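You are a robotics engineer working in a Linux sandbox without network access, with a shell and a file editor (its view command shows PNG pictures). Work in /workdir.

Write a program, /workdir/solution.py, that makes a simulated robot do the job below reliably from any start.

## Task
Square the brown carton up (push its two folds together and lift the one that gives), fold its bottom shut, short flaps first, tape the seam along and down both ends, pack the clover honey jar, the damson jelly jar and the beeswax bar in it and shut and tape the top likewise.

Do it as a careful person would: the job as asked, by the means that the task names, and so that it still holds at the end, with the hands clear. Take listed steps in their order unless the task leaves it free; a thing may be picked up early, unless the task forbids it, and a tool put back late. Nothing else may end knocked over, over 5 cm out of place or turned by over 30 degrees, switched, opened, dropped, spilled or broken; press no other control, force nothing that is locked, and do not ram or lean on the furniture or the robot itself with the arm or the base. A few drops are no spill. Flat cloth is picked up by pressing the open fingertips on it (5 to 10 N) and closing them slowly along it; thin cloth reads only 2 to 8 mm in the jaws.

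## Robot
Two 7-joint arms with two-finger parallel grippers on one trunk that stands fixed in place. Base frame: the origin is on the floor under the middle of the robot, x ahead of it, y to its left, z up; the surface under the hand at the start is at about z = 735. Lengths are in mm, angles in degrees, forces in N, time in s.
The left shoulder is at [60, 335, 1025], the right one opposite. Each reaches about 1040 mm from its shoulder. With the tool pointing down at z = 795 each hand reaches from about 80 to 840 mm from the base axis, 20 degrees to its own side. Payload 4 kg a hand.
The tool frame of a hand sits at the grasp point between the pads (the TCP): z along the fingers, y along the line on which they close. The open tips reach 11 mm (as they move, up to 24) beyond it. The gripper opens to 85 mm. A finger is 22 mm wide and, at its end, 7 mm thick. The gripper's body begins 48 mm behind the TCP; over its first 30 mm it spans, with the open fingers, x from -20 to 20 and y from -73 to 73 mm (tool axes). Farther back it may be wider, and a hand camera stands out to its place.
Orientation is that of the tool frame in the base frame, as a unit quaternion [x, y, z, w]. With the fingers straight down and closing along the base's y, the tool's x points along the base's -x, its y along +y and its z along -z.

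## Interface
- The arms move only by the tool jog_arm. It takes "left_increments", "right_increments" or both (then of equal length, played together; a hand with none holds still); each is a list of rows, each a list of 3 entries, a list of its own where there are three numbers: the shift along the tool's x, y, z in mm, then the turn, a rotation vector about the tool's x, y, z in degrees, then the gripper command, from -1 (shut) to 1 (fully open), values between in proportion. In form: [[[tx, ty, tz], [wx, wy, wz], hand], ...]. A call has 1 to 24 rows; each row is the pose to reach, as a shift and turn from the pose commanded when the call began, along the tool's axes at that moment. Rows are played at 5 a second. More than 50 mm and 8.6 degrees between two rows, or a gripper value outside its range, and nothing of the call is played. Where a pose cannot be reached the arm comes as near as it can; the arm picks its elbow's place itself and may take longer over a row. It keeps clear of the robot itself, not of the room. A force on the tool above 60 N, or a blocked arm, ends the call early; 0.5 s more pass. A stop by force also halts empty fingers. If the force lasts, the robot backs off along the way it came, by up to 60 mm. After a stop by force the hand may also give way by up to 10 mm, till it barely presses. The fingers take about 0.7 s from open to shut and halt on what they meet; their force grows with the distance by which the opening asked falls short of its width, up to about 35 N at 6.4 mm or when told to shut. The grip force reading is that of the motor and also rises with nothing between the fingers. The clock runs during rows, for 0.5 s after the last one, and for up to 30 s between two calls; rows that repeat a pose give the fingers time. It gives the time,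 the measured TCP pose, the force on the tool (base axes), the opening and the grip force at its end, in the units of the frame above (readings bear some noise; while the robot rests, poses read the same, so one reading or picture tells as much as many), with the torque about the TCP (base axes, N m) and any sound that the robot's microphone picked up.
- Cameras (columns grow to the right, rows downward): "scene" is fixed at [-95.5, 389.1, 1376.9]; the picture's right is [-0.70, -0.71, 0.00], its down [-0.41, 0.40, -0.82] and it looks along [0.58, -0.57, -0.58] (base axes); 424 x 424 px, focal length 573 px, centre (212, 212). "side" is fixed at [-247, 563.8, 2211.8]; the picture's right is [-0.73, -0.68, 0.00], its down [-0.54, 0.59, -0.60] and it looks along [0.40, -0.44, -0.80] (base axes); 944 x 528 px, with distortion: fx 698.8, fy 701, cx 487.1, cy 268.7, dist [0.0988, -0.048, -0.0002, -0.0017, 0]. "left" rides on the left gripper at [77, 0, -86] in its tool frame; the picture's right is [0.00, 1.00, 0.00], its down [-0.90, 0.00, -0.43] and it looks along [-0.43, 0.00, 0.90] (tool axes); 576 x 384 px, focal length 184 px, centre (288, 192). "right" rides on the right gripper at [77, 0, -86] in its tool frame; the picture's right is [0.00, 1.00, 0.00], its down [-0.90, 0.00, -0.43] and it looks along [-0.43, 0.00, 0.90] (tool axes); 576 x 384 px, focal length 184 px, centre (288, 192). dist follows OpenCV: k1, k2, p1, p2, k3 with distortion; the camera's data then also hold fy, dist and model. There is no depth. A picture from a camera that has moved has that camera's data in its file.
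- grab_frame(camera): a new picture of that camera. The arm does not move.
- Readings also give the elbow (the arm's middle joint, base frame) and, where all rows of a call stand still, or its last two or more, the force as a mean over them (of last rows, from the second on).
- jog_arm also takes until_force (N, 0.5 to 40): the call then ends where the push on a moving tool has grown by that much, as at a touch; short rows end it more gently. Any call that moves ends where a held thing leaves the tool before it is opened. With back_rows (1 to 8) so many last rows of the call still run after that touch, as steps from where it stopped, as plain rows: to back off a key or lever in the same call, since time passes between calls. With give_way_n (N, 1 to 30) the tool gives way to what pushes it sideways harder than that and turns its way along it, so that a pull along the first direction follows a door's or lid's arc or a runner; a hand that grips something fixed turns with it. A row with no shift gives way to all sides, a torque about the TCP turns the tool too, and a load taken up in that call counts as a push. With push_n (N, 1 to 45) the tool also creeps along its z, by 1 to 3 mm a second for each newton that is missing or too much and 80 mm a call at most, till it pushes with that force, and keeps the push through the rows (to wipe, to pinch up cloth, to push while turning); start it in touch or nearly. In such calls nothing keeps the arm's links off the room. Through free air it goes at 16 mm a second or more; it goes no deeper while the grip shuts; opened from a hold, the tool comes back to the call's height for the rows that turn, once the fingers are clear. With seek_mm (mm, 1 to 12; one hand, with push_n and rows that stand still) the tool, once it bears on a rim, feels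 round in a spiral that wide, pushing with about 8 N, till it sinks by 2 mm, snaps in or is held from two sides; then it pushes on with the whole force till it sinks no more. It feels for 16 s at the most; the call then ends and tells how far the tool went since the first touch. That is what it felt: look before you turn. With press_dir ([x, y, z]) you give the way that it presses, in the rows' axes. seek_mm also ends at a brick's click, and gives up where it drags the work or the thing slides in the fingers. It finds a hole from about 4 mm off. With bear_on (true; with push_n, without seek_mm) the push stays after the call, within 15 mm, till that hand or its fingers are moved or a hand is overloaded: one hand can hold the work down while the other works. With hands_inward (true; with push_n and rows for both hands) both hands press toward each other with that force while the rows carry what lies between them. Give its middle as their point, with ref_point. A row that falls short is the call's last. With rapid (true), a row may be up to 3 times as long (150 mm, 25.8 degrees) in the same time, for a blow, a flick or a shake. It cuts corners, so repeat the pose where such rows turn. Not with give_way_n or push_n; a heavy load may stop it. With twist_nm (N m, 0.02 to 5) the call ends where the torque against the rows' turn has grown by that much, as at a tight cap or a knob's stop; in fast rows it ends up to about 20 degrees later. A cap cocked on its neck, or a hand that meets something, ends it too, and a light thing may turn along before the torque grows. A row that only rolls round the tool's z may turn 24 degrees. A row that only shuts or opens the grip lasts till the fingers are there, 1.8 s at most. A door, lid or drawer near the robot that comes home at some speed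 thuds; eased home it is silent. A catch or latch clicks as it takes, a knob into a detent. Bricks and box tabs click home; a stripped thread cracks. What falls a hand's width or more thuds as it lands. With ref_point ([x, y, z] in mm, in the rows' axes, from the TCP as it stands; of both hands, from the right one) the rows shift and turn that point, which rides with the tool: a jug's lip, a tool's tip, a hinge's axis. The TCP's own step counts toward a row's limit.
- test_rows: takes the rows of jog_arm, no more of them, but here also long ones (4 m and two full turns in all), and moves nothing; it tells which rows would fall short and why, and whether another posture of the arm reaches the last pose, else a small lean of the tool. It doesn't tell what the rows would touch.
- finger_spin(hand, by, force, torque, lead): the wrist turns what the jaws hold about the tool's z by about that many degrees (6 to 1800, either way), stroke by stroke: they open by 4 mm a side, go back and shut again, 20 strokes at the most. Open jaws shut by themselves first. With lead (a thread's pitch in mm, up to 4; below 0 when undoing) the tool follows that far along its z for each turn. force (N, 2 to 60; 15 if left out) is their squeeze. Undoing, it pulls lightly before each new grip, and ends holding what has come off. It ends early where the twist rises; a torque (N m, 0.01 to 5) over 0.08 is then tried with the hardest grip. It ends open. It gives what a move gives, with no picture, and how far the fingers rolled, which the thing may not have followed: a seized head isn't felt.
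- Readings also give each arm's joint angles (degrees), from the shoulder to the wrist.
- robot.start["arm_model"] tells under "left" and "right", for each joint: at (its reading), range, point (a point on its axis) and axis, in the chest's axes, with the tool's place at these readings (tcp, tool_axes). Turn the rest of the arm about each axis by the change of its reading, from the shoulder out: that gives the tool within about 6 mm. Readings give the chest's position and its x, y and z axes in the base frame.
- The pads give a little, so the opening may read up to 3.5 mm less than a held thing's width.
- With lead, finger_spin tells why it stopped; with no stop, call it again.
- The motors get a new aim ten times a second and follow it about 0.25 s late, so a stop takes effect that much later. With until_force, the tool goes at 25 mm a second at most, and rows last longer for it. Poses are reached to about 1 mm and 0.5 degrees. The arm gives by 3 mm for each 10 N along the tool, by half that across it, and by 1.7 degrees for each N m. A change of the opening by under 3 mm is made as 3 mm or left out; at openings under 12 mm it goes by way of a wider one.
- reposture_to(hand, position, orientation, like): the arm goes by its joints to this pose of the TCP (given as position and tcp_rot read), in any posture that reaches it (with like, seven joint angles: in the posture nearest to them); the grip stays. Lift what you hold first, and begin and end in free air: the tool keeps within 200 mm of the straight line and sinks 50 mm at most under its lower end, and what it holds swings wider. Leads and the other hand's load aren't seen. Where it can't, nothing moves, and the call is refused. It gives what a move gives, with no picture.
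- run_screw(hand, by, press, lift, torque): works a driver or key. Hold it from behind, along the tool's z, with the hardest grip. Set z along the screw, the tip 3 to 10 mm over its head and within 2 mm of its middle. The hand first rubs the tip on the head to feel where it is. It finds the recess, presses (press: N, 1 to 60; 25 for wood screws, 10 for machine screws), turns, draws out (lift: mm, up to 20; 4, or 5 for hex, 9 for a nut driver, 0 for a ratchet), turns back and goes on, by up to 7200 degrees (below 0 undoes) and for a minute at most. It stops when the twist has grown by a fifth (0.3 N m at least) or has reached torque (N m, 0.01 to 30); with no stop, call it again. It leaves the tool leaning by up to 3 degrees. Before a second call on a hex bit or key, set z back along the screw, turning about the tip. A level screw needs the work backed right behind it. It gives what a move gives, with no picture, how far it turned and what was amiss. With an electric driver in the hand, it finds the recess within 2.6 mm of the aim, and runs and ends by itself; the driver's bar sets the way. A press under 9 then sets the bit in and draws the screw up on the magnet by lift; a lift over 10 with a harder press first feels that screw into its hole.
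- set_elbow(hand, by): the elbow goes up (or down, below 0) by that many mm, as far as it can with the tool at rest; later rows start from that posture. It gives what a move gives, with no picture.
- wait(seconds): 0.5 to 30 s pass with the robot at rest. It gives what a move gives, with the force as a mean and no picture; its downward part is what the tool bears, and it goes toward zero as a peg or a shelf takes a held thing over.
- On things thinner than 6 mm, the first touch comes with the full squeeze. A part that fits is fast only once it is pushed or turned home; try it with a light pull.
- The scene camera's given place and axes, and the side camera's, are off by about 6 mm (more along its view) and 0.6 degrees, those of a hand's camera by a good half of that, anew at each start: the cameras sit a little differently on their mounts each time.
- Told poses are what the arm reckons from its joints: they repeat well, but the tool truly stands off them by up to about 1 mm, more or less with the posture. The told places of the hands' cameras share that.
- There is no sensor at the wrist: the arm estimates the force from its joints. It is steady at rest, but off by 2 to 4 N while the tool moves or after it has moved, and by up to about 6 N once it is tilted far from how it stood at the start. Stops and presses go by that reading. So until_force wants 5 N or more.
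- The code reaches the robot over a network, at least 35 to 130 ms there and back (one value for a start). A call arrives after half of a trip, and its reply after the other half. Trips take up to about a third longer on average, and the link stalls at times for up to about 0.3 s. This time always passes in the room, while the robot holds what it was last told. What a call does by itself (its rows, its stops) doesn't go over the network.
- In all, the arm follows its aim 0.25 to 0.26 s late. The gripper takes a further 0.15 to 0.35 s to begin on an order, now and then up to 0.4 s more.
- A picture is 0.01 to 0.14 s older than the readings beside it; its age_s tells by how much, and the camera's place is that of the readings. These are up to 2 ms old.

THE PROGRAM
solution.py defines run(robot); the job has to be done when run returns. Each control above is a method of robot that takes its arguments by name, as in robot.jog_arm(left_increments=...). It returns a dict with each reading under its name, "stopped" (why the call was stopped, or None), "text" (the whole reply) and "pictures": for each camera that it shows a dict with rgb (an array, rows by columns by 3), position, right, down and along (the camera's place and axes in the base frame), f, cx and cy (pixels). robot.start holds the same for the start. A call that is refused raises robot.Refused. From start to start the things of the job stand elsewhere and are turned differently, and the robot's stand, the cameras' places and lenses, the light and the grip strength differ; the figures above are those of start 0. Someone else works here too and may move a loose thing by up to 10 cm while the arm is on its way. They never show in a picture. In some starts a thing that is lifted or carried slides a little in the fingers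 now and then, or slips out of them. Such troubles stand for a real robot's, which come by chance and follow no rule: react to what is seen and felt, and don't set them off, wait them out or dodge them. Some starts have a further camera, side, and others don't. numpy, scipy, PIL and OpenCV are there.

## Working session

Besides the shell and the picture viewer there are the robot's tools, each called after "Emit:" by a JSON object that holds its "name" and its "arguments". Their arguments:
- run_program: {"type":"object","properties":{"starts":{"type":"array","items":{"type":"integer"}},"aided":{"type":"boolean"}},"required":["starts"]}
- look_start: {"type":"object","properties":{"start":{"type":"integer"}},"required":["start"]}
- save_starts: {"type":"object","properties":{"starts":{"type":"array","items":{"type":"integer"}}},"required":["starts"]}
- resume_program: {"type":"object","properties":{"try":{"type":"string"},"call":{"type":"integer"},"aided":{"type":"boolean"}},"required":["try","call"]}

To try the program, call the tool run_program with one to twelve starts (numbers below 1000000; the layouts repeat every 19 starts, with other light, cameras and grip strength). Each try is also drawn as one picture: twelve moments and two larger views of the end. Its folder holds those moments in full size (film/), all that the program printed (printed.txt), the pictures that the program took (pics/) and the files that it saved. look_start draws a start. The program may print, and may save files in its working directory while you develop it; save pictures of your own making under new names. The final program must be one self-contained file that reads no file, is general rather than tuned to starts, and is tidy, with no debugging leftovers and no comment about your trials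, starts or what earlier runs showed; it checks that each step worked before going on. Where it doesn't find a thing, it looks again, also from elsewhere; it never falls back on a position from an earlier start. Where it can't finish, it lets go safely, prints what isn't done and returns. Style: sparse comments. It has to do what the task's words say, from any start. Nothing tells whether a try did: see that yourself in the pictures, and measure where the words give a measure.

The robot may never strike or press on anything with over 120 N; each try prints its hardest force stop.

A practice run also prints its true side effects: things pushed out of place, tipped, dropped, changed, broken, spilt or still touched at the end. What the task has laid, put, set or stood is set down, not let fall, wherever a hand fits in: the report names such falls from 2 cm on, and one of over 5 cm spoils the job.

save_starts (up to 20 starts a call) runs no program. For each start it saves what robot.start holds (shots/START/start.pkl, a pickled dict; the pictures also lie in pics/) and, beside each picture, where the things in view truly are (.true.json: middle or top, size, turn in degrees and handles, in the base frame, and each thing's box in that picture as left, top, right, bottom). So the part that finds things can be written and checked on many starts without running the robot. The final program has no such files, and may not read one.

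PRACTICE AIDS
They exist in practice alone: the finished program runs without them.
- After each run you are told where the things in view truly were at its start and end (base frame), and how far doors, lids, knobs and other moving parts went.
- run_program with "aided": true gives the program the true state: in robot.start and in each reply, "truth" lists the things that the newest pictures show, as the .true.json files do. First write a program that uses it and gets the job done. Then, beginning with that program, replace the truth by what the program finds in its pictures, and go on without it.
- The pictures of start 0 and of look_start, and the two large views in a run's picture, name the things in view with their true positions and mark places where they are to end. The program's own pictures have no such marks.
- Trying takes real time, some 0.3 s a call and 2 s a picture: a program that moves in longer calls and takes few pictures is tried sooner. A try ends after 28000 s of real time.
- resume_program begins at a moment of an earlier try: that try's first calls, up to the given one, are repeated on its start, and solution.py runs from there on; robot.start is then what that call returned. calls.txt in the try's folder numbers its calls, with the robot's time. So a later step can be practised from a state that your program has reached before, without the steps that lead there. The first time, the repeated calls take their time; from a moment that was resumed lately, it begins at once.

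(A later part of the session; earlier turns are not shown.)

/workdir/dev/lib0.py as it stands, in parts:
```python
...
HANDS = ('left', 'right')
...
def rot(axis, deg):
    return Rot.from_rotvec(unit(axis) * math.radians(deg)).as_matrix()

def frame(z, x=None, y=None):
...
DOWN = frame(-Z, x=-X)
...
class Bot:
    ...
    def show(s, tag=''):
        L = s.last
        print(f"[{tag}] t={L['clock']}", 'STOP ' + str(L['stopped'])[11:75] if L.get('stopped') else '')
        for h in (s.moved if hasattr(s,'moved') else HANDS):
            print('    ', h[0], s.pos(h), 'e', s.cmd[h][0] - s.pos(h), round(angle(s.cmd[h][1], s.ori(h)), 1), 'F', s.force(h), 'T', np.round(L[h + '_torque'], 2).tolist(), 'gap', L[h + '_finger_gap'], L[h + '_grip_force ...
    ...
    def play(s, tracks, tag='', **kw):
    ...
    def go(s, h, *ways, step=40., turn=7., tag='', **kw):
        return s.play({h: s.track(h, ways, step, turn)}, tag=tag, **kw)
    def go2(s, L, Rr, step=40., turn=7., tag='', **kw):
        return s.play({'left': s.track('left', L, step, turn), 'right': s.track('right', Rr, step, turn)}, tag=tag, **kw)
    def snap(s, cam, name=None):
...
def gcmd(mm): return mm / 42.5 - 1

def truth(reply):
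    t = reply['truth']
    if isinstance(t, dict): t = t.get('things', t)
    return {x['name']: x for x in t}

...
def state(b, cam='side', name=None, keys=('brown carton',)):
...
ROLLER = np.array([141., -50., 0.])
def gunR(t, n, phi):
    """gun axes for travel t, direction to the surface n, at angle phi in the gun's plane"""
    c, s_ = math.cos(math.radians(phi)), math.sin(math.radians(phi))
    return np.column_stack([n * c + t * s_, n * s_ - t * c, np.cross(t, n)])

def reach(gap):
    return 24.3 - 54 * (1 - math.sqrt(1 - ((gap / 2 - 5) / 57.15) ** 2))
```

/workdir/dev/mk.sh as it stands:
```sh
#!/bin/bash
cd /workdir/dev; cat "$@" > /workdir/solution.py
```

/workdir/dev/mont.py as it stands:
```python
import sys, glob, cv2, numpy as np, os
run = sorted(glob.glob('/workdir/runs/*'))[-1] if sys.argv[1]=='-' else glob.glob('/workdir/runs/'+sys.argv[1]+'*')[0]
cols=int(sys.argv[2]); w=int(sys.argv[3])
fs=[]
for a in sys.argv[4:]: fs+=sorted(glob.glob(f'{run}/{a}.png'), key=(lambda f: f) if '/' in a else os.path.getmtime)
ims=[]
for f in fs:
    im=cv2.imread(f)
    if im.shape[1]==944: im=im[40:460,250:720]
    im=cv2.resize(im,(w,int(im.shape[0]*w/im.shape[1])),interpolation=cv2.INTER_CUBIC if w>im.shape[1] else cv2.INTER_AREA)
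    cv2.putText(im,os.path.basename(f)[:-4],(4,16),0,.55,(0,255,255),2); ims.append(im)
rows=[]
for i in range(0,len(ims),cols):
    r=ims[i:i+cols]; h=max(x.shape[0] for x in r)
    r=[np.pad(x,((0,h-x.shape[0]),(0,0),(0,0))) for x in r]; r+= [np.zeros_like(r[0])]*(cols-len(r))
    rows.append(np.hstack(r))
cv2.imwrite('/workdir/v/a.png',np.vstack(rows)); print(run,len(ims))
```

```bash
cd /workdir/dev
tail -3 ../runs/014_start7/calls.txt
cat > e12.py <<'E'
def geom(T):
    l,r=T['brown carton left wall'],T['brown carton right wall']
    cl,cr=np.array(l['centre']),np.array(r['centre'])
    th=l['now']; return (cl+cr)/2, T['brown carton']['yaw']+th, th
def run(robot):
    b = Bot(robot); b.verbose=False
    T=truth(robot.start)
    c,wy,th=geom(T); print(c,wy,th)
    def tp(h,i,z,tilt=10):
        s=1 if h=='left' else -1
        R=frame(-Z*math.cos(math.radians(tilt))-s*Y*math.sin(math.radians(tilt)),x=-X)
        return (c+s*Y*(110-i)+Z*(47+z)-R[:,2]*24,R,-1)
    def both(*w,**k): b.go2([tp('left',*x) for x in w],[tp('right',*x) for x in w],**k)
    both((-25,110),(-25,55))
    for a in (45,90,115,135):
        ar=[(45*math.sin(math.radians(x))-7*math.cos(math.radians(x))*(x<90),45*math.cos(math.radians(x))+4) for x in np.linspace(20,a,10)]
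        both(*ar,step=10); b.show('in')
        state(b,'scene',f'i{a}')
        both(*ar[::-1],(-20,55),step=10)
        robot.wait(seconds=2)
        state(b,'scene',f'r{a}')
    robot.wait(seconds=30)
    both((-25,130))
    state(b,'scene',f'end')
E
./mk.sh lib0.py e12.py
```

```text
80 121.6 s jog_arm
81 124.2 s wait
82 124.3 s grab_frame
```

Emit:
{"name": "resume_program", "arguments": {"try": "014_start7", "call": 82, "aided": true}}

```text
start 7: the program ran to its end; ended at 200 s after 24 calls; force stops 0; side effects: none; picture: runs/015_start7/film.png
truly, at the start (base frame, mm): brown carton middle [412.0, -151.0, 737.0], turned -90.0 degrees; clover honey jar middle [482.0, 173.0, 768.0], turned -95.0 degrees; brown carton inside top [367.0, -151.0, 813.0], turned -90.0 degrees; damson jelly jar middle [558.0, 68.0, 768.0], turned 1.0 degrees; beeswax bar middle [346.0, 61.0, 747.0], turned 84.0 degrees; brown carton back top flap middle [500.0, -302.0, 746.0], turned to 0.0 degrees (shut 90.0, open 0.0); brown carton back wall middle [411.0, -301.0, 746.0], turned to 178.0 degrees (shut 90.0, open 0.0); brown carton back bottom flap middle [322.0, -300.0, 746.0], turned to 0.0 degrees (shut 90.0, open 0.0); brown carton front top flap middle [501.0, -152.0, 737.0], turned to 0.0 degrees (shut 90.0, open 0.0); brown carton left top flap middle [497.0, -117.0, 743.0], turned to 0.0 degrees (shut 90.0, open 0.0); brown carton left wall middle [412.0, -116.0, 743.0], turned to 2.0 degrees (shut 90.0, open 0.0); red tape gun middle [444.0, -513.0, 764.0], turned 5.0 degrees; brown carton front bottom flap middle [323.0, -150.0, 737.0], turned to 0.0 degrees (shut 90.0, open 0.0); brown carton left bottom flap middle [327.0, -115.0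, 743.0], turned to 0.0 degrees (shut 90.0, open 0.0); carton leaflet middle [759.0, -200.0, 868.0], turned -90.0 degrees
truly, at the end (base frame, mm): brown carton middle [333.0, -153.0, 861.0], turned -88.0 degrees; clover honey jar middle [482.0, 173.0, 768.0], turned -95.0 degrees; brown carton inside top [410.0, -151.0, 906.0], turned -88.0 degrees; damson jelly jar middle [558.0, 68.0, 768.0], turned 1.0 degrees; beeswax bar middle [340.0, 59.0, 747.0], turned 85.0 degrees; brown carton left bottom flap middle [406.0, -78.0, 922.0], turned to 69.1 degrees (shut 90.0, open 0.0); brown carton right bottom flap middle [414.0, -230.0, 921.0], turned to 70.9 degrees (shut 90.0, open 0.0); brown carton front bottom flap middle [333.0, -153.0, 950.0], turned to 0.1 degrees (shut 90.0, open 0.0); brown carton back bottom flap middle [487.0, -155.0, 950.0], turned to 0.0 degrees (shut 90.0, open 0.0); brown carton right wall middle [414.0, -266.0, 861.0], turned to 87.4 degrees (shut 90.0, open 0.0); brown carton left wall middle [407.0, -42.0, 861.0], turned to 87.4 degrees (shut 90.0, open 0.0); brown carton back wall middle [487.0, -155.0, 861.0], turned to 92.6 degrees (shut 90.0, open 0.0); brown carton right top flap middle [413.0, -266.0, 777.0], turned to 0.0 degrees (shut 90.0, open 0.0); brown carton left top flap middle [407.0, -42.0, 777.0], turned to -0.0 degrees (shut 90.0, open 0.0); brown carton front top flap middle [334.0, -153.0, 773.0], turned to 1.0 degrees (shut 90.0, open 0.0); brown carton back top flap middle [487.0, -155.0, 773.0], turned to 0.6 degrees (shut 90.0, open 0.0)
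truly, parts that move: brown carton back top flap turns from 90 (shut) to 0 (open) degrees: 0 at the start, -0.6 to 0.8 on the way, 0.6 at the end; brown carton back wall turns from 90 (shut) to 0 (open) degrees: 178 at the start, 45 to 178 on the way, 92.6 at the end; brown carton back bottom flap turns from 90 (shut) to 0 (open) degrees: 0 at the start, 0 to 0 on the way, 0 at the end; brown carton front top flap turns from 90 (shut) to 0 (open) degrees: 0 at the start, -0.2 to 1.5 on the way, 1 at the end; brown carton left top flap turns from 90 (shut) to 0 (open) degrees: 0 at the start, 0 to 0 on the way, -0 at the end; brown carton left wall turns from 90 (shut) to 0 (open) degrees: 2 at the start, 2 to 135 on the way, 87.4 at the end; brown carton front bottom flap turns from 90 (shut) to 0 (open) degrees: 0 at the start, 0 to 0.1 on the way, 0.1 at the end; brown carton left bottom flap turns from 90 (shut) to 0 (open) degrees: 0 at the start, 0 to 132.2 on the way, 69.1 at the end
.4 -1.4] 0.4 F [0.1 5.2 4.7] T [-0.21, 0.04, 0.13] gap 0.0 20.3 q [12, 42, -60, 82, 34, 68, 107]
     r [ 411.4 -243.9  968.9] e [-0.4  1.6 -1.4] 0.5 F [ 1.  -4.7  0.6] T [0.08, 0.15, 0.11] gap 0.0 19.9 q [-48, 49, -98, 108, 44, 75, 120]
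  STATE i45 rbf=41.4 lbf=41.5 rw=88.8 lw=88.8 bbf=0.0 fbf=0.1 bw=91.2 rtf=0.0 ltf=-0.0 btf=-0.2 ftf=0.8 | carton [334.0, -155.0, 861.0] yaw -89.0 tilt 90
  STATE r45 rbf=18.4 lbf=18.5 rw=88.5 lw=88.5 bbf=0.0 fbf=0.1 bw=91.5 rtf=0.0 ltf=-0.0 btf=-0.1 ftf=1.0 | carton [334.0, -155.0, 861.0] yaw -89.0 tilt 90
[in] t=138.8 
     l [411.3 -86.4 937.2] e [-0.3  0.6 -1.6] 0.4 F [-1.5  3.5  5.5] T [0.07, -0.12, 0.19] gap 0.0 20.8 q [15, 45, -59, 83, 37, 64, 104]
     r [ 411.4 -224.   937.1] e [-0.4 -0.2 -1.5] 0.3 F [ 0.1 -2.9  1.1] T [0.05, 0.2, 0.19] gap 0.0 20.3 q [-44, 50, -93, 111, 47, 70, 116]
  STATE i90 rbf=85.8 lbf=84.9 rw=88.5 lw=88.5 bbf=0.0 fbf=0.1 bw=91.5 rtf=0.0 ltf=-0.0 btf=0.2 ftf=0.7 | carton [334.0, -154.0, 861.0] yaw -89.0 tilt 90
  STATE r90 lbf=42.5 rbf=42.8 lw=87.8 rw=87.8 fbf=0.1 bbf=0.0 bw=92.2 ltf=-0.0 rtf=0.0 ftf=1.1 btf=0.2 | carton [333.0, -154.0, 861.0] yaw -89.0 tilt 90
[in] t=148.3 
     l [411.  -84.4 919. ] e [ 0.   2.8 -2.4] 0.2 F [-1.2  0.5  5. ] T [-0.15, -0.27, 0.11] gap 0.0 19.9 q [15, 46, -57, 85, 37, 61, 104]
     r [ 411.  -226.9  918.2] e [ 0.  -1.5 -1.6] 0.3 F [-1.9 -0.5  2.8] T [0.04, 0.09, 0.18] gap 0.0 20.2 q [-44, 52, -92, 113, 50, 68, 115]
  STATE i115 rbf=111.5 lbf=109.2 rw=87.7 lw=87.7 fbf=0.1 bbf=0.0 bw=92.3 rtf=0.0 ltf=-0.0 btf=0.3 ftf=1.0 | carton [334.0, -154.0, 861.0] yaw -88.0 tilt 90
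  STATE r115 lbf=56.1 rbf=57.0 rw=87.6 lw=87.6 fbf=0.1 bbf=0.0 bw=92.4 rtf=0.0 ltf=-0.0 ftf=1.2 btf=0.3 | carton [333.0, -154.0, 861.0] yaw -88.0 tilt 90
[in] t=159.6 
     l [410.5 -76.6 905.7] e [ 0.5  3.9 -1.9] 0.4 F [-3.1 -4.1  4.2] T [-0.11, -0.46, 0.15] gap 0.0 20.3 q [14, 46, -57, 88, 38, 59, 103]
     r [ 411.  -234.6  904.9] e [ 0.  -2.7 -1.1] 0.4 F [0.4 4.7 2.7] T [-0.02, 0.29, 0.12] gap 0.0 19.5 q [-44, 53, -90, 115, 51, 66, 116]
  STATE i135 lbf=132.2 rbf=136.0 rw=87.4 lw=87.4 fbf=0.1 bw=92.6 bbf=0.0 rtf=0.0 ltf=-0.0 btf=0.2 ftf=1.2 | carton [333.0, -154.0, 861.0] yaw -88.0 tilt 90
  STATE r135 lbf=69.1 rbf=70.9 rw=87.4 lw=87.4 fbf=0.1 bbf=0.0 bw=92.6 rtf=0.0 ltf=-0.0 ftf=1.0 btf=0.6 | carton [333.0, -153.0, 861.0] yaw -88.0 tilt 90
  STATE end lbf=69.1 rbf=70.9 fbf=0.1 bbf=0.0 lw=87.4 rw=87.4 bw=92.6 rtf=0.0 ltf=-0.0 ftf=1.0 btf=0.6 | carton [333.0, -153.0, 861.0] yaw -88.0 tilt 90
```

```bash
cd /workdir/dev; grep STATE ../runs/015*/printed.txt | cut -c1-200; python mont.py - 4 350 'i*' 'r*'
```

```text
  STATE i45 rbf=41.4 lbf=41.5 rw=88.8 lw=88.8 bbf=0.0 fbf=0.1 bw=91.2 rtf=0.0 ltf=-0.0 btf=-0.2 ftf=0.8 | carton [334.0, -155.0, 861.0] yaw -89.0 tilt 90
  STATE r45 rbf=18.4 lbf=18.5 rw=88.5 lw=88.5 bbf=0.0 fbf=0.1 bw=91.5 rtf=0.0 ltf=-0.0 btf=-0.1 ftf=1.0 | carton [334.0, -155.0, 861.0] yaw -89.0 tilt 90
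  STATE i90 rbf=85.8 lbf=84.9 rw=88.5 lw=88.5 bbf=0.0 fbf=0.1 bw=91.5 rtf=0.0 ltf=-0.0 btf=0.2 ftf=0.7 | carton [334.0, -154.0, 861.0] yaw -89.0 tilt 90
  STATE r90 lbf=42.5 rbf=42.8 lw=87.8 rw=87.8 fbf=0.1 bbf=0.0 bw=92.2 ltf=-0.0 rtf=0.0 ftf=1.1 btf=0.2 | carton [333.0, -154.0, 861.0] yaw -89.0 tilt 90
  STATE i115 rbf=111.5 lbf=109.2 rw=87.7 lw=87.7 fbf=0.1 bbf=0.0 bw=92.3 rtf=0.0 ltf=-0.0 btf=0.3 ftf=1.0 | carton [334.0, -154.0, 861.0] yaw -88.0 tilt 90
  STATE r115 lbf=56.1 rbf=57.0 rw=87.6 lw=87.6 fbf=0.1 bbf=0.0 bw=92.4 rtf=0.0 ltf=-0.0 ftf=1.2 btf=0.3 | carton [333.0, -154.0, 861.0] yaw -88.0 tilt 90
  STATE i135 lbf=132.2 rbf=136.0 rw=87.4 lw=87.4 fbf=0.1 bw=92.6 bbf=0.0 rtf=0.0 ltf=-0.0 btf=0.2 ftf=1.2 | carton [333.0, -154.0, 861.0] yaw -88.0 tilt 90
  STATE r135 lbf=69.1 rbf=70.9 rw=87.4 lw=87.4 fbf=0.1 bbf=0.0 bw=92.6 rtf=0.0 ltf=-0.0 ftf=1.0 btf=0.6 | carton [333.0, -153.0, 861.0] yaw -88.0 tilt 90
  STATE end lbf=69.1 rbf=70.9 fbf=0.1 bbf=0.0 lw=87.4 rw=87.4 bw=92.6 rtf=0.0 ltf=-0.0 ftf=1.0 btf=0.6 | carton [333.0, -153.0, 861.0] yaw -88.0 tilt 90
/workdir/runs/015_start7 8
```

View /workdir/v/a.png

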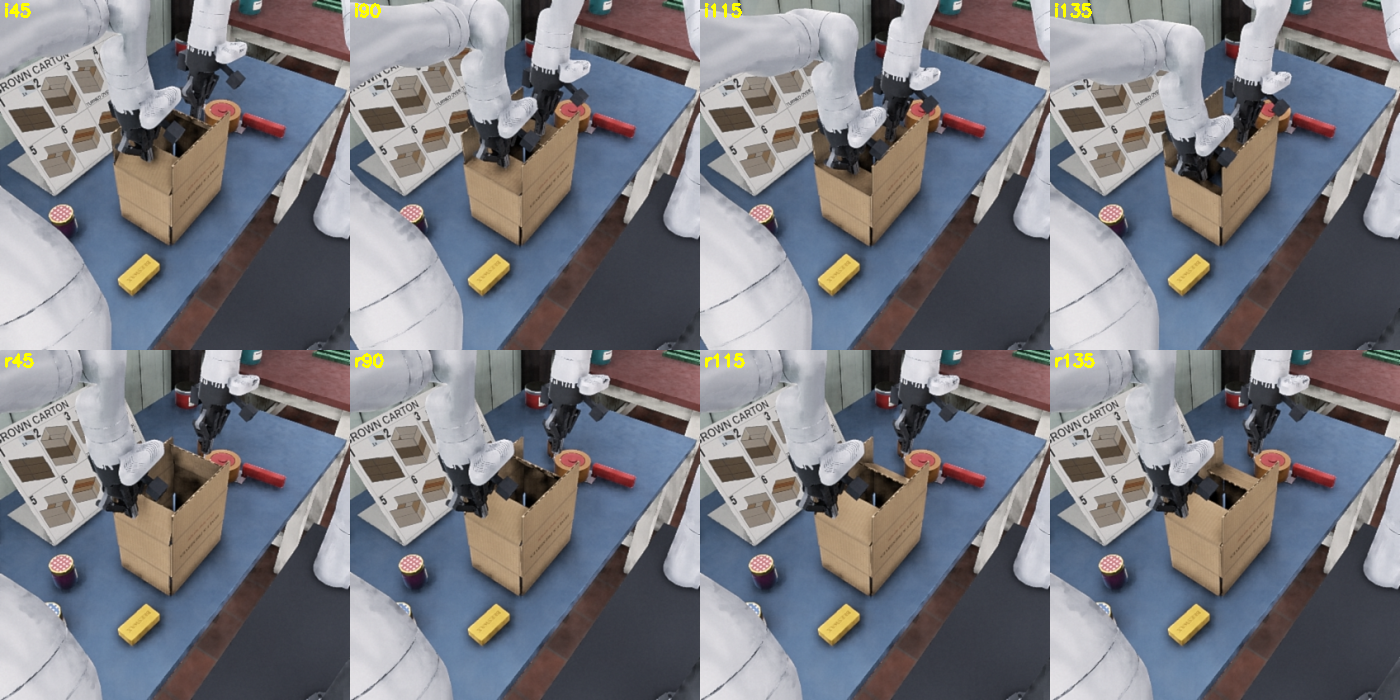

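```bash
cd /workdir/dev
tail -1 ../runs/015_start7/calls.txt; cat e4.py e7.py; ls ../runs/007* ../runs/009*; cat kin.py | tail -8
```

```text
106 199.5 s grab_frame
def run(robot):
    b = Bot(robot)
    T = truth(robot.start); gun=T['red tape gun']
    G = rot(Z, gun['yaw']); g=np.array(gun['centre'])
    pg = g + G@[-38,-16,0]
    b.go('right', (pg+Z*90, G@DOWN, gcmd(50)), (pg,))
    b.go('right', (None,None,-1), tag='grip')
    b.go('right', (pg+Z*10,), step=5)
    b.go('right', (pg+Z*190,), step=20, tag='lift')
    state(b,'side',keys=['red tape gun'])
    Rg=rot(Z,60); pt=np.array([400,-200,950.])
    b.go('right', (pt,Rg@DOWN), step=25, turn=5)
    state(b,'side',keys=['red tape gun'])
    roller=pt+Rg@np.array([141+38,-50+16,0])
    for nm,off,up in (('top',[0,0,150],-Y),('top2',[-10,70,130],-Y),('front',[30,140,20],Z),('under',[10,120,-60],Z)):
        p,R=lookat(roller,roller+off,up)
        b.go('left',(p-R[:,2]*30,R),(p,R),tag=nm)
        b.sync('left')
        state(b,'left',nm,keys=['red tape gun'])
        b.snap('right',nm+'r')
    b.snap('scene','sc')
def run(robot):
    b = Bot(robot); b.verbose=False
    b.go('left',(b.pos('left')+[0,40,30],),([410,-20,980],DOWN),([410,-130,950],DOWN))
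    b.go('left',([410,-130,900],),until_force=5,step=3)
    b.go('left',(b.pos('left')-Z*2,),step=1); b.show()
    b.go('right',(b.pos('right')+[0,-100,80],))
    T=state(b,'scene')
    def arc(th0,th1):
        p0=b.cmd['left'][0]; f=lambda t:np.array([0,-150*math.cos(math.radians(t)),150*math.sin(math.radians(t))])
        b.go('left',*[(p0+f(t)-f(th0),) for t in np.linspace(th0,th1,12)[1:]],step=10)
        b.show(f'arc{th1}')
    th=T['brown carton left wall']['now']
    for mx in (120,140,160):
        arc(th,mx); T=state(b,'scene',f'mx{mx}')
        arc(mx,90); state(b,'scene')
        b.go('left',(b.cmd['left'][0]+Z*20,),step=3)
        T=state(b,'scene',f'rel{mx}')
        th=T['brown carton left wall']['now']; c=np.array(T['brown carton back wall']['centre'])
        b.go('left',(c+[0,20,45],)); b.go('left',(c+[0,20,10],),step=3,until_force=5)
        T=state(b,'scene'); th=T['brown carton left wall']['now']
        b.go('left',(b.pos('left')-Z*2,),step=1)
../runs/007_start7:
calls.txt
film
film.png
front.pkl
front.png
frontr.pkl
frontr.png
pics
printed.txt
sc.pkl
sc.png
solution.py
top.pkl
top.png
top2.pkl
top2.png
top2r.pkl
top2r.png
topr.pkl
topr.png
under.pkl
under.png
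underr.pkl
underr.png

../runs/009_start7:
calls.txt
film
film.png
p0.pkl
p0.png
p1.pkl
p1.png
p2.pkl
p2.png
p3.pkl
p3.png
pics
printed.txt
solution.py
u0.pkl
u0.png
u1.pkl
u1.png
u2.pkl
u2.png
u3.pkl
u3.png
    st=pickle.load(open(f'/workdir/shots/{i}/start.pkl','rb'))
    return {h:Arm(st,h) for h in ('left','right')}
if __name__=='__main__':
    np.set_printoptions(precision=1, suppress=True, linewidth=200)
    A=arms()
    print(A['right'].fk([-17.4, 49.2, -63.6, 81.8, 67.6, 60.0, 122.3])[0], [696.8, -201.0, 957.0])
    for h in A:
        p,R,pts,axs=A[h].fk(np.zeros(7)); print(h,p,R,pts,axs,sep='\n')
```

```bash
cd /workdir/dev; python mont.py 007 2 700 top top2 front under; cat e6.py; sed -n 1,30p e9.py
```

```text
/workdir/runs/007_start7 4
def gunpose(T):
    g=T['red tape gun']; return np.array(g['centre']), rot(Z,g['yaw'])@rot(Y,g['tilt'])
def run(robot):
    b = Bot(robot); b.grip['right']=-1
    T=truth(robot.start); pg,Rg=gunpose(T)
    RGT=Rg.T@b.ori('right'); pGT=Rg.T@(b.pos('right')-pg); print(pGT)
    t=-X
    def W(r,phi):
        R=gunR(t,-Z,phi); return (np.asarray(r)+R@(pGT-ROLLER), R@RGT)
    r0=np.array([455,-116,760.])
    b.go('right',(np.array([420,-250,1050.]),), W(r0+Z*60,0), step=25,turn=5, tag='over')
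    b.go('left',lookat([410,-116,760],np.array([410,50,880.]),-Y+Z), tag='cam')
    for i,(phi,d,pr) in enumerate([(0,1,6),(25,1,5),(-30,1,8),(0,-1,5)]):
        r=r0 if d>0 else r0+t*80
        b.go('right',W(r+Z*12,phi),step=20)
        b.go('right',W(r-Z*20,phi),step=3,until_force=5,tag='touch')
        b.go('right',(b.pos('right')-Z*pr,),step=1,tag='press')
        b.snap('left',f'p{i}')
        b.go('right',(b.cmd['right'][0]+t*d*80,),step=5,tag='roll')
        b.go('right',(b.cmd['right'][0]+Z*30,),step=5,tag='up')
        state(b,'left',f'u{i}')
def run(robot):
    b = Bot(robot)
    b.cmd['left']=(b.pos('left')-Y*5.7,b.ori('left')); b.cmd['right']=(b.pos('right')+Y*6.1,b.ori('right'))
    def mv(dl,dr,step=2,tag=''): b.go2([(b.cmd['left'][0]+dl,)],[(b.cmd['right'][0]+dr,)],step=step,tag=tag)
    mv(np.array([0,3,-4.]),np.array([0,-3,8.]))
    mv(np.array([0,4,-10.]),np.array([0,-4,0.]))
    state(b,'scene','d0')
    mv(np.array([0,70,0.]),np.array([0,-70,0.]),step=4)
    state(b,'scene','d1')
    robot.wait(seconds=10)
    T=state(b,'scene','d2')
    for k in T:
        if 'wall' in k: print(T[k])
```

View /workdir/v/a.png

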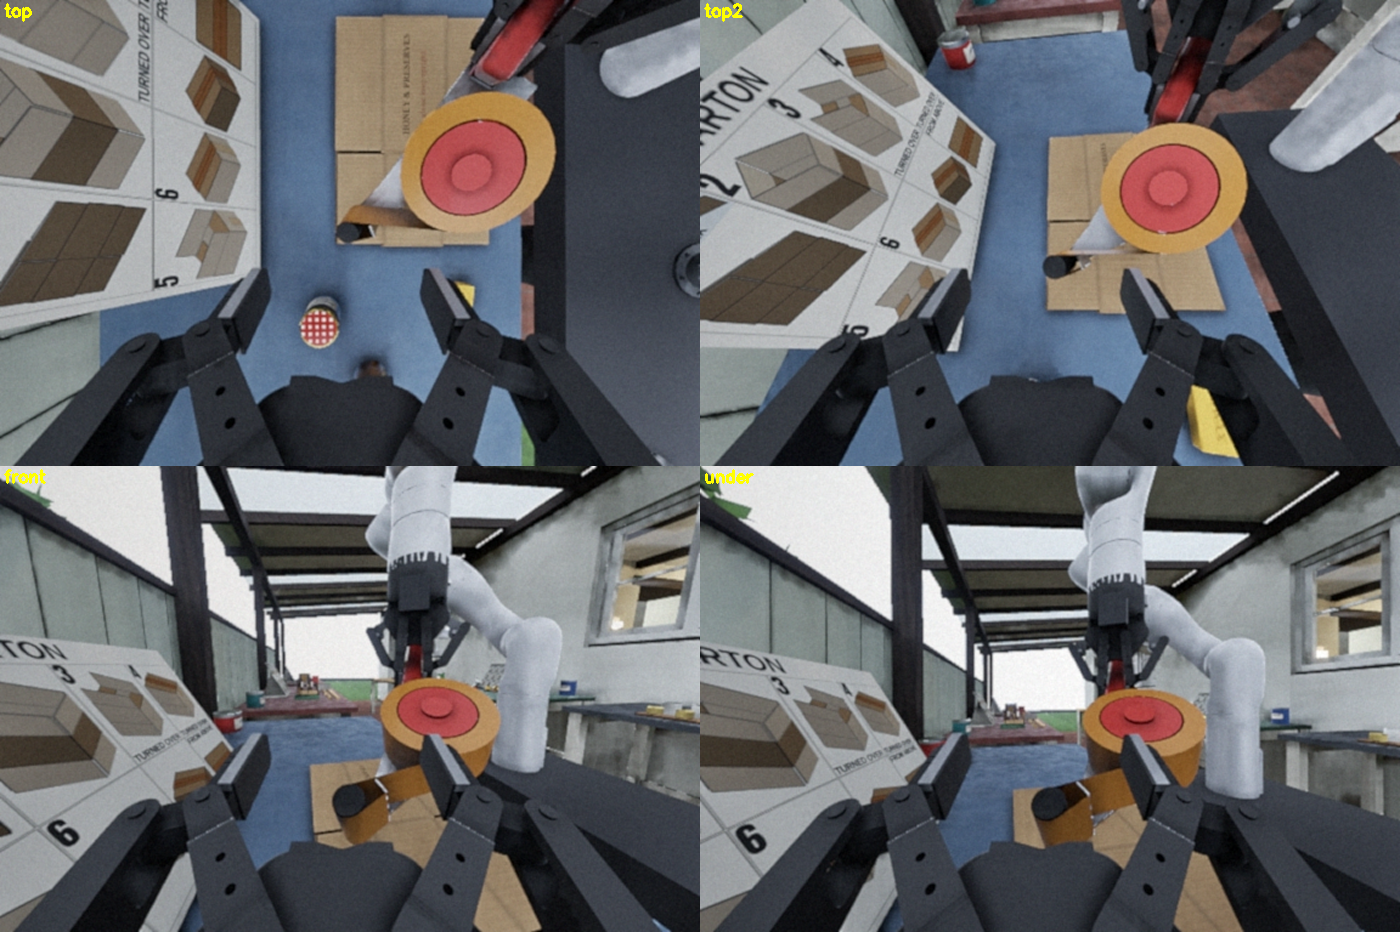

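```bash
cd /workdir/dev; cat > ex.py <<'E'
sin=lambda d: math.sin(math.radians(d)); cos=lambda d: math.cos(math.radians(d))
def geom(T):
    l,r=T['brown carton left wall'],T['brown carton right wall']
    cl,cr=np.array(l['centre']),np.array(r['centre'])
    th=l['now']; return (cl+cr)/2, T['brown carton']['yaw']+th, th
def pinch(h,c,wyaw,th,z,g):
    s=1 if h=='left' else -1
    w=rot(Z,wyaw)@X; n=np.cross(Z,w)
    e=-w*cos(th)+n*sin(th)
    p=c+s*110*e; p[2]=z
    return (p,frame(-Z,x=-w),g)
RGT=rot(Y,-31)@DOWN; pGT=np.array([-49.5,-17.6,-4.])
def GW(r,psi,t=Y):
    R=gunR(t,-Z,psi); return (np.asarray(r,float)+R@(pGT-ROLLER), R@RGT)
E
cat > e13.py <<'E'
def run(robot):
    b = Bot(robot); b.verbose=False
    T=truth(robot.start); gun=T.get('red tape gun',dict(centre=[444,-513,764],yaw=5))
    c,wy,th=geom(T); print(c,wy,th)
    b.play({h:[pinch(h,c,wy,th,z,0) for z in (1020,1000,975)]+[pinch(h,c,wy,th,975,-1)]*4 for h in HANDS})
    c2=np.array([480,-220,861.])
    b.play({h:[pinch(h,c+(c2-c)*k,0,90,978,-1) for k in np.linspace(0,1,8)]+[pinch(h,c2,0,90,975,-1)]*2+[pinch(h,c2,0,90,975,0)]*4+[pinch(h,c2,0,90,z,0) for z in (1000,1020,1040)] for h in HANDS})
    c=c2
    def tp(h,i,z,tilt=10):
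        s=1 if h=='left' else -1
        R=frame(-Z*cos(tilt)-s*Y*sin(tilt),x=-X)
        return (c+s*Y*(110-i)+Z*(47+z)-R[:,2]*24,R,-1)
    def both(f,*w,**k): b.go2([f('left',*x) for x in w],[f('right',*x) for x in w],**k)
    both(tp,(-25,110),(-25,55))
    ar=[(45*sin(x)-7*cos(x)*(x<90),45*cos(x)+4) for x in np.linspace(20,135,10)]
    both(tp,*ar,(35,60),(35,120),step=20)
    state(b,'scene','short')
    def lp(h,i,z,tilt=35):
        s=1 if h=='left' else -1
        R=frame(-Z*cos(tilt)-s*Y*sin(tilt),x=-X)
        return (c-s*X*(75-i)+Z*(50.5+z)-R[:,2]*24,R,-1)
    both(lp,(-30,130),(-30,55)); b.show('out')
    ar=[(48*sin(x)-15*cos(x),48*cos(x)+8*sin(x)) for x in np.linspace(10,90,8)]
    both(lp,*ar,step=10); b.show('in')
    state(b,'scene','long')
    both(lp,(40,40),(30,120),step=20)
    state(b,'scene','rel')
    G = rot(Z, gun['yaw']); g=np.array(gun['centre'])
    pg = g + G@[-38,-16,0]
    R=frame(-Z*cos(40)-Y*sin(40),x=-Y)
    b.go2([(c+[0,150,220],R,1)],[(np.r_[pg[:2],1050], G@DOWN, gcmd(50)),(pg+Z*90,)])
    b.go('right', (pg,),(None,None,-1), tag='grip')
    b.go('right',(None,None,-1))
    b.go('right', (pg+Z*10,), step=5)
    b.go('right', (pg+Z*250,), step=20, tag='lift')
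    state(b,'side',keys=['red tape gun']); b.show()
    b.go('left',(c+[0,85,130],),(c+[0,85,75],),step=10)
    b.go('left',(c+[0,85,50],),step=3,until_force=8); b.show('hold')
    state(b,'scene','hold')
    b.go('right',GW(c+[0,-190,30],20),step=25,turn=5); b.show('ready')
    state(b,'scene','ready'); b.snap('left','readyl'); b.snap('side','readys')
E
./mk.sh lib0.py ex.py e13.py
```

```text
(no output)
```

Emit:
{"name": "resume_program", "arguments": {"try": "014_start7", "call": 82, "aided": true}}

```text
start 7: the program crashed; ended at 167 s after 21 calls; force stops 1, the hardest at 61 N; side effects: porch tape gun is still touched; picture: runs/016_start7/film.png
truly, at the start (base frame, mm): brown carton middle [412.0, -151.0, 737.0], turned -90.0 degrees; clover honey jar middle [482.0, 173.0, 768.0], turned -95.0 degrees; brown carton inside top [367.0, -151.0, 813.0], turned -90.0 degrees; damson jelly jar middle [558.0, 68.0, 768.0], turned 1.0 degrees; beeswax bar middle [346.0, 61.0, 747.0], turned 84.0 degrees; brown carton back top flap middle [500.0, -302.0, 746.0], turned to 0.0 degrees (shut 90.0, open 0.0); brown carton back wall middle [411.0, -301.0, 746.0], turned to 178.0 degrees (shut 90.0, open 0.0); brown carton back bottom flap middle [322.0, -300.0, 746.0], turned to 0.0 degrees (shut 90.0, open 0.0); brown carton front top flap middle [501.0, -152.0, 737.0], turned to 0.0 degrees (shut 90.0, open 0.0); brown carton left top flap middle [497.0, -117.0, 743.0], turned to 0.0 degrees (shut 90.0, open 0.0); brown carton left wall middle [412.0, -116.0, 743.0], turned to 2.0 degrees (shut 90.0, open 0.0); red tape gun middle [444.0, -513.0, 764.0], turned 5.0 degrees; brown carton front bottom flap middle [323.0, -150.0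, 737.0], turned to 0.0 degrees (shut 90.0, open 0.0); brown carton left bottom flap middle [327.0, -115.0, 743.0], turned to 0.0 degrees (shut 90.0, open 0.0); carton leaflet middle [759.0, -200.0, 868.0], turned -90.0 degrees
truly, at the end (base frame, mm): brown carton middle [417.0, -199.0, 861.0], turned -175.0 degrees; clover honey jar middle [482.0, 173.0, 768.0], turned -95.0 degrees; brown carton inside top [424.0, -276.0, 906.0], turned -175.0 degrees; damson jelly jar middle [558.0, 68.0, 768.0], turned 1.0 degrees; beeswax bar middle [340.0, 59.0, 747.0], turned 85.0 degrees; red tape gun middle [445.0, -485.0, 1016.0], turned 45.0 degrees; brown carton front bottom flap middle [417.0, -200.0, 950.0], turned to 0.5 degrees (shut 90.0, open 0.0); brown carton left bottom flap middle [498.0, -268.0, 926.0], turned to 62.2 degrees (shut 90.0, open 0.0); brown carton left wall middle [532.0, -267.0, 861.0], turned to 87.3 degrees (shut 90.0, open 0.0); brown carton front top flap middle [417.0, -200.0, 773.0], turned to 0.3 degrees (shut 90.0, open 0.0); brown carton back bottom flap middle [423.0, -353.0, 950.0], turned to 0.4 degrees (shut 90.0, open 0.0); brown carton left top flap middle [532.0, -267.0, 777.0], turned to -0.0 degrees (shut 90.0, open 0.0); brown carton right bottom flap middle [343.0, -284.0, 926.0], turned to 63.1 degrees (shut 90.0, open 0.0); brown carton back wall middle [423.0, -353.0, 861.0], turned to 92.7 degrees (shut 90.0, open 0.0); brown carton right wall middle [309.0, -285.0, 861.0], turned to 87.3 degrees (shut 90.0, open 0.0); brown carton back top flap middle [423.0, -352.0, 773.0], turned to 1.0 degrees (shut 90.0, open 0.0)
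truly, parts that move: brown carton back top flap turns from 90 (shut) to 0 (open) degrees: 0 at the start, -0.3 to 1 on the way, 1 at the end; brown carton back wall turns from 90 (shut) to 0 (open) degrees: 178 at the start, 90 to 178 on the way, 92.7 at the end; brown carton back bottom flap turns from 90 (shut) to 0 (open) degrees: 0 at the start, 0 to 5.7 on the way, 0.4 at the end; brown carton front top flap turns from 90 (shut) to 0 (open) degrees: 0 at the start, -1.4 to 0.9 on the way, 0.3 at the end; brown carton left top flap turns from 90 (shut) to 0 (open) degrees: 0 at the start, 0 to 0 on the way, -0 at the end; brown carton left wall turns from 90 (shut) to 0 (open) degrees: 2 at the start, 2 to 90 on the way, 87.3 at the end; brown carton front bottom flap turns from 90 (shut) to 0 (open) degrees: 0 at the start, 0 to 5.6 on the way, 0.5 at the end; brown carton left bottom flap turns from 90 (shut) to 0 (open) degrees: 0 at the start, 0 to 62.6 on the way, 62.2 at the end
gap 0.0 20.9 q [13, 45, -64, 89, 35, 38, 100]
     r [ 585.2 -233.8  986.8] e [-0.2  0.  -0.6] 0.3 F [-1.  -0.2 -0.9] T [0.1, 0.19, 0.26] gap 0.0 20.9 q [-42, 69, -96, 77, 43, 78, 143]
[in] t=143.8 STOP row 15 (left hand): the force on the tool passed its limit at 61
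     l [ 400.  -213.   977.2] e [0. 0. 0.] 0.0 F [-4.1  2.9  0.8] T [-0.21, -0.37, 0.18] gap 0.0 16.3 q [12, 51, -66, 82, 34, 43, 106]
     r [ 567.  -243.8  980.1] e [0. 0. 0.] 0.0 F [ 1.9 -0.1 -3.2] T [0.15, 0.42, 0.16] gap 0.0 21.3 q [-48, 67, -96, 87, 46, 71, 142]
  STATE long fbf=5.6 bbf=5.5 bw=90.0 lbf=62.5 rbf=63.5 lw=90.0 rw=90.0 ftf=-0.1 btf=0.1 ltf=-0.0 rtf=0.0 | carton [407.0, -223.0, 861.0] yaw -94.0 tilt 90
  STATE rel fbf=5.5 bbf=5.7 bw=90.2 rbf=63.5 lbf=62.6 lw=89.8 rw=89.8 ftf=-1.4 btf=0.9 ltf=-0.0 rtf=0.0 | carton [413.0, -218.0, 868.0] yaw -106.0 tilt 92
  STATE  bbf=0.4 fbf=0.5 bw=92.7 lbf=62.2 rbf=63.1 lw=87.3 btf=1.0 rw=87.3 ftf=0.3 rtf=0.0 | gun [445.0, -511.0, 1012.0] yaw 5.0 tilt 2
[] t=156.7 
     r [ 407.5 -531.8 1014.9] e [ 0.  -0.5 -0.9] 0.4 F [ 0.1  0.8 -6.8] T [-0.18, 0.32, 0.17] gap 21.8 25.7 q [-76, 56, -105, 94, 55, 100, 160]
[hold] t=163.4 
     l [ 480.2 -136.   910.8] e [-0.2  1.   0.2] 0.3 F [-1.7  1.2  1.2] T [0.06, -0.08, 0.2] gap 85.1 0.0 q [4, 49, -49, 92, 6, 26, 52]
  STATE hold fbf=0.5 lbf=62.2 lw=87.3 ftf=0.3 bbf=0.4 ltf=-0.0 rbf=63.1 bw=92.7 rw=87.3 btf=1.0 | carton [417.0, -199.0, 861.0] yaw -175.0 tilt 90
    NOTE ['right hand out of reach, approached as far as the arm can: row 11 (row 11: joint 6, 7 at i']
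Traceback (most recent call last):
  File "solution.py", line 201, in run
    b.go('right',GW(c+[0,-190,30],20),step=25,turn=5); b.show('ready')
    ~~~~^^^^^^^^^^^^^^^^^^^^^^^^^^^^^^^^^^^^^^^^^^^^^
  File "solution.py", line 92, in go
    return s.play({h: s.track(h, ways, step, turn)}, tag=tag, **kw)
           ~~~~~~^^^^^^^^^^^^^^^^^^^^^^^^^^^^^^^^^^^^^^^^^^^^^^^^^^
  File "solution.py", line 62, in play
    s.last = s.r.jog_arm(**args, **kw)
             ~~~~~~~~~~~^^^^^^^^^^^^^^
Refused: row 1 steps farther than a row can; nothing moved
```

```bash
cd /workdir/dev; python mont.py - 4 350 short long rel hold 'ready*'; tail -1 ../runs/016*/calls.txt
```

```text
/workdir/runs/016_start7 4
102 166.4 s jog_arm
```

View /workdir/v/a.png

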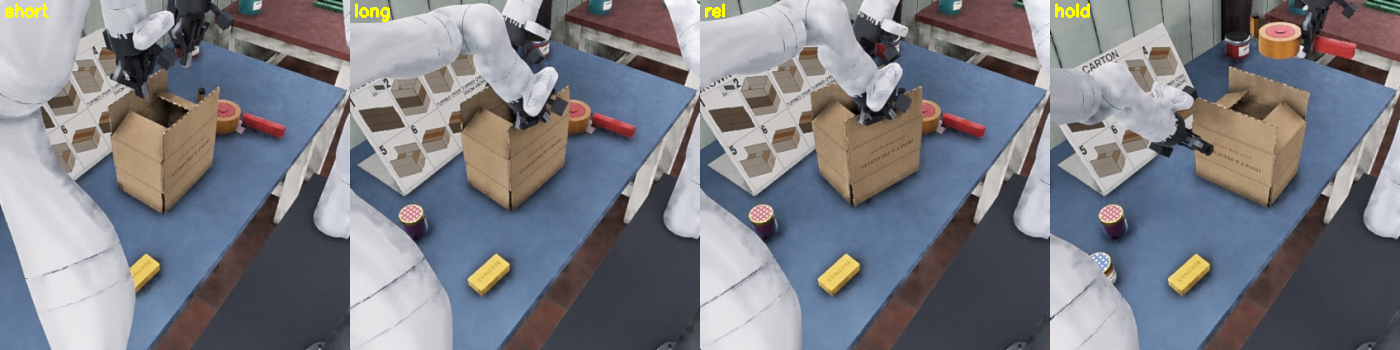

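```bash
cd /workdir/dev
sed -n 82,92p ../runs/016*/calls.txt
cat > e14.py <<'E'
def run(robot):
    b = Bot(robot); b.verbose=False
    T=truth(robot.start)
    c,wy,th=geom(T); print(c,wy,th)
    def tp(h,i,z,tilt=10,gap=0):
        s=1 if h=='left' else -1
        R=frame(-Z*cos(tilt)-s*Y*sin(tilt),x=-X)
        return (c+s*Y*(110-i)+Z*(47+z)-R[:,2]*reach(gap),R,gcmd(gap))
    def both(f,*w,**k): b.go2([f('left',*x) for x in w],[f('right',*x) for x in w],**k)
    both(tp,(45,50),(45,0),(40,-30),step=15)
    for w in ((35,-40,0),(32,-50,-3),(28,-55,-6),(22,-58,-8)):
        both(tp,w,step=4,until_force=15); b.show(str(w))
        state(b,'scene')
    robot.wait(seconds=10)
    state(b,'scene','deep')
    both(tp,(45,-40,0),(45,50,0),step=20)
    state(b,'scene','up')
E
./mk.sh lib0.py ex.py e14.py
```

```text
82 124.3 s grab_frame
83 127.3 s jog_arm
84 132.0 s jog_arm
85 133.9 s jog_arm
86 138.5 s jog_arm
87 138.6 s grab_frame
88 140.4 s jog_arm
89 143.8 s jog_arm
90 144.0 s grab_frame
91 145.7 s jog_arm
92 145.8 s grab_frame
```

Emit:
{"name": "resume_program", "arguments": {"try": "016_start7", "call": 87, "aided": true}}

```text
start 7: the program ran to its end; ended at 159 s after 13 calls; force stops 0; side effects: none; picture: runs/017_start7/film.png
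truly, at the start (base frame, mm): brown carton middle [412.0, -151.0, 737.0], turned -90.0 degrees; clover honey jar middle [482.0, 173.0, 768.0], turned -95.0 degrees; brown carton inside top [367.0, -151.0, 813.0], turned -90.0 degrees; damson jelly jar middle [558.0, 68.0, 768.0], turned 1.0 degrees; beeswax bar middle [346.0, 61.0, 747.0], turned 84.0 degrees; brown carton back top flap middle [500.0, -302.0, 746.0], turned to 0.0 degrees (shut 90.0, open 0.0); brown carton back wall middle [411.0, -301.0, 746.0], turned to 178.0 degrees (shut 90.0, open 0.0); brown carton back bottom flap middle [322.0, -300.0, 746.0], turned to 0.0 degrees (shut 90.0, open 0.0); brown carton front top flap middle [501.0, -152.0, 737.0], turned to 0.0 degrees (shut 90.0, open 0.0); brown carton left top flap middle [497.0, -117.0, 743.0], turned to 0.0 degrees (shut 90.0, open 0.0); brown carton left wall middle [412.0, -116.0, 743.0], turned to 2.0 degrees (shut 90.0, open 0.0); red tape gun middle [444.0, -513.0, 764.0], turned 5.0 degrees; brown carton front bottom flap middle [323.0, -150.0, 737.0], turned to 0.0 degrees (shut 90.0, open 0.0); brown carton left bottom flap middle [327.0, -115.0, 743.0], turned to 0.0 degrees (shut 90.0, open 0.0); carton leaflet middle [759.0, -200.0, 868.0], turned -90.0 degrees
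truly, at the end (base frame, mm): brown carton middle [412.0, -213.0, 861.0], turned -90.0 degrees; clover honey jar middle [482.0, 173.0, 768.0], turned -95.0 degrees; brown carton inside top [489.0, -214.0, 906.0], turned -90.0 degrees; damson jelly jar middle [558.0, 68.0, 768.0], turned 1.0 degrees; beeswax bar middle [340.0, 59.0, 747.0], turned 85.0 degrees; brown carton right bottom flap middle [490.0, -291.0, 904.0], turned to 96.6 degrees (shut 90.0, open 0.0); brown carton left bottom flap middle [488.0, -143.0, 904.0], turned to 96.5 degrees (shut 90.0, open 0.0); brown carton front bottom flap middle [413.0, -213.0, 950.0], turned to 1.3 degrees (shut 90.0, open 0.0); brown carton back bottom flap middle [566.0, -221.0, 950.0], turned to 0.0 degrees (shut 90.0, open 0.0); brown carton right wall middle [488.0, -329.0, 861.0], turned to 87.5 degrees (shut 90.0, open 0.0); brown carton left wall middle [490.0, -105.0, 861.0], turned to 87.5 degrees (shut 90.0, open 0.0); brown carton back wall middle [566.0, -221.0, 861.0], turned to 92.5 degrees (shut 90.0, open 0.0); brown carton right top flap middle [488.0, -329.0, 777.0], turned to 0.0 degrees (shut 90.0, open 0.0); brown carton left top flap middle [490.0, -105.0, 777.0], turned to -0.0 degrees (shut 90.0, open 0.0); brown carton front top flap middle [412.0, -213.0, 773.0], turned to -0.4 degrees (shut 90.0, open 0.0); brown carton back top flap middle [565.0, -221.0, 773.0], turned to 1.6 degrees (shut 90.0, open 0.0)
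truly, parts that move: brown carton back top flap turns from 90 (shut) to 0 (open) degrees: 0 at the start, -0.3 to 1.7 on the way, 1.6 at the end; brown carton back wall turns from 90 (shut) to 0 (open) degrees: 178 at the start, 90.4 to 178 on the way, 92.5 at the end; brown carton back bottom flap turns from 90 (shut) to 0 (open) degrees: 0 at the start, 0 to 0 on the way, 0 at the end; brown carton front top flap turns from 90 (shut) to 0 (open) degrees: 0 at the start, -0.4 to 0.9 on the way, -0.4 at the end; brown carton left top flap turns from 90 (shut) to 0 (open) degrees: 0 at the start, 0 to 0 on the way, -0 at the end; brown carton left wall turns from 90 (shut) to 0 (open) degrees: 2 at the start, 2 to 89.6 on the way, 87.5 at the end; brown carton front bottom flap turns from 90 (shut) to 0 (open) degrees: 0 at the start, 0 to 11.6 on the way, 1.3 at the end; brown carton left bottom flap turns from 90 (shut) to 0 (open) degrees: 0 at the start, 0 to 158.8 on the way, 96.5 at the end
[ 479.5 -220.   861. ] -1.0 89.0
[(35, -40, 0)] t=142.8 
     l [ 479.8 -145.9  896.6] e [-0.3  0.9 -4.5] 0.5 F [2.8 1.5 8.9] T [-0.49, 0.48, -0.09] gap 0.0 21.0 q [31, 60, -51, 52, 42, 83, 111]
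     r [ 479.8 -296.1  896. ] e [-0.3  1.1 -3.9] 0.9 F [-0.2 -0.4 10. ] T [0.08, 0.64, 0.31] gap 0.0 20.6 q [-40, 55, -82, 102, 56, 77, 124]
  STATE  rbf=142.3 lbf=139.9 rw=89.0 lw=89.0 bw=91.0 fbf=5.4 bbf=0.0 rtf=0.0 ltf=-0.0 btf=0.2 ftf=0.6 | carton [403.0, -220.0, 861.0] yaw -90.0 tilt 90
[(32, -50, -3)] t=144.2 
     l [ 480.1 -144.8  892.8] e [ -0.6   1.5 -10.7] 1.9 F [ 2.2  2.1 17.5] T [-0.54, 1.09, -0.23] gap 0.0 20.5 q [32, 61, -50, 49, 42, 85, 112]
     r [ 479.8 -297.1  891.4] e [-0.3  0.4 -9.3] 2.2 F [ 1.5 -1.8 21.5] T [0.57, 1.64, 0.39] gap 0.0 21.0 q [-38, 55, -81, 101, 56, 78, 124]
  STATE  rbf=147.5 lbf=144.5 rw=89.0 lw=89.0 bw=91.0 fbf=7.3 rtf=0.0 bbf=0.0 ltf=-0.0 btf=0.1 ftf=0.7 | carton [403.0, -220.0, 861.0] yaw -90.0 tilt 90
[(28, -55, -6)] t=145.4 
     l [ 479.3 -141.8  879.5] e [ 0.2  1.3 -2.5] 1.4 F [ 0.5 -1.5  6.6] T [-0.13, 0.36, -0.04] gap 0.0 20.8 q [35, 63, -48, 46, 43, 88, 112]
     r [ 479.3 -300.   878.9] e [ 0.2  0.5 -1.9] 1.5 F [-0.9 -1.1  5.9] T [0.7, 0.48, 0.32] gap 0.0 21.0 q [-35, 55, -78, 103, 58, 78, 121]
  STATE  rbf=159.0 lbf=156.5 rw=88.7 lw=88.7 rtf=0.0 ltf=-0.0 bw=91.3 fbf=11.2 bbf=0.0 ftf=-0.2 btf=1.7 | carton [406.0, -219.0, 861.0] yaw -90.0 tilt 90
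    NOTE ['right hand out of reach, approached as far as the arm can: row 1 (row 1: the arm would mee']
[(22, -58, -8)] t=146.3 
     l [ 479.2 -140.2  879.4] e [ 0.3  4.8 -5.5] 2.1 F [ 0.4 -2.5  7.6] T [-0.05, 0.32, -0.06] gap 0.0 20.6 q [36, 63, -48, 46, 43, 89, 112]
     r [ 479.3 -300.2  879.3] e [0. 0. 0.] 0.0 F [-1.1 -0.3  7.1] T [0.55, 0.49, 0.31] gap 0.0 20.9 q [-35, 54, -78, 103, 58, 78, 121]
  STATE  lbf=158.7 rbf=159.0 rw=88.7 lw=88.7 rtf=0.0 ltf=-0.0 bw=91.3 fbf=11.0 bbf=0.0 ftf=-0.2 btf=1.7 | carton [406.0, -219.0, 861.0] yaw -90.0 tilt 90
  STATE deep lbf=158.8 rbf=159.0 rw=88.6 lw=88.6 rtf=0.0 ltf=-0.0 bw=91.4 fbf=11.0 bbf=0.0 ftf=-0.2 btf=1.7 | carton [406.0, -219.0, 861.0] yaw -90.0 tilt 90
  STATE up rbf=96.6 lbf=96.5 fbf=1.3 bbf=0.0 rw=87.5 lw=87.5 bw=92.5 rtf=0.0 ltf=-0.0 ftf=-0.4 btf=1.6 | carton [412.0, -213.0, 861.0] yaw -90.0 tilt 90
```

```bash
cd /workdir/dev; grep STATE ../runs/017*/printed.txt | cut -c1-100
```

```text
  STATE  rbf=142.3 lbf=139.9 rw=89.0 lw=89.0 bw=91.0 fbf=5.4 bbf=0.0 rtf=0.0 ltf=-0.0 btf=0.2 ftf=0.
  STATE  rbf=147.5 lbf=144.5 rw=89.0 lw=89.0 bw=91.0 fbf=7.3 rtf=0.0 bbf=0.0 ltf=-0.0 btf=0.1 ftf=0.
  STATE  rbf=159.0 lbf=156.5 rw=88.7 lw=88.7 rtf=0.0 ltf=-0.0 bw=91.3 fbf=11.2 bbf=0.0 ftf=-0.2 btf=
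  STATE  lbf=158.7 rbf=159.0 rw=88.7 lw=88.7 rtf=0.0 ltf=-0.0 bw=91.3 fbf=11.0 bbf=0.0 ftf=-0.2 btf=
  STATE deep lbf=158.8 rbf=159.0 rw=88.6 lw=88.6 rtf=0.0 ltf=-0.0 bw=91.4 fbf=11.0 bbf=0.0 ftf=-0.2 
  STATE up rbf=96.6 lbf=96.5 fbf=1.3 bbf=0.0 rw=87.5 lw=87.5 bw=92.5 rtf=0.0 ltf=-0.0 ftf=-0.4 btf=1
```

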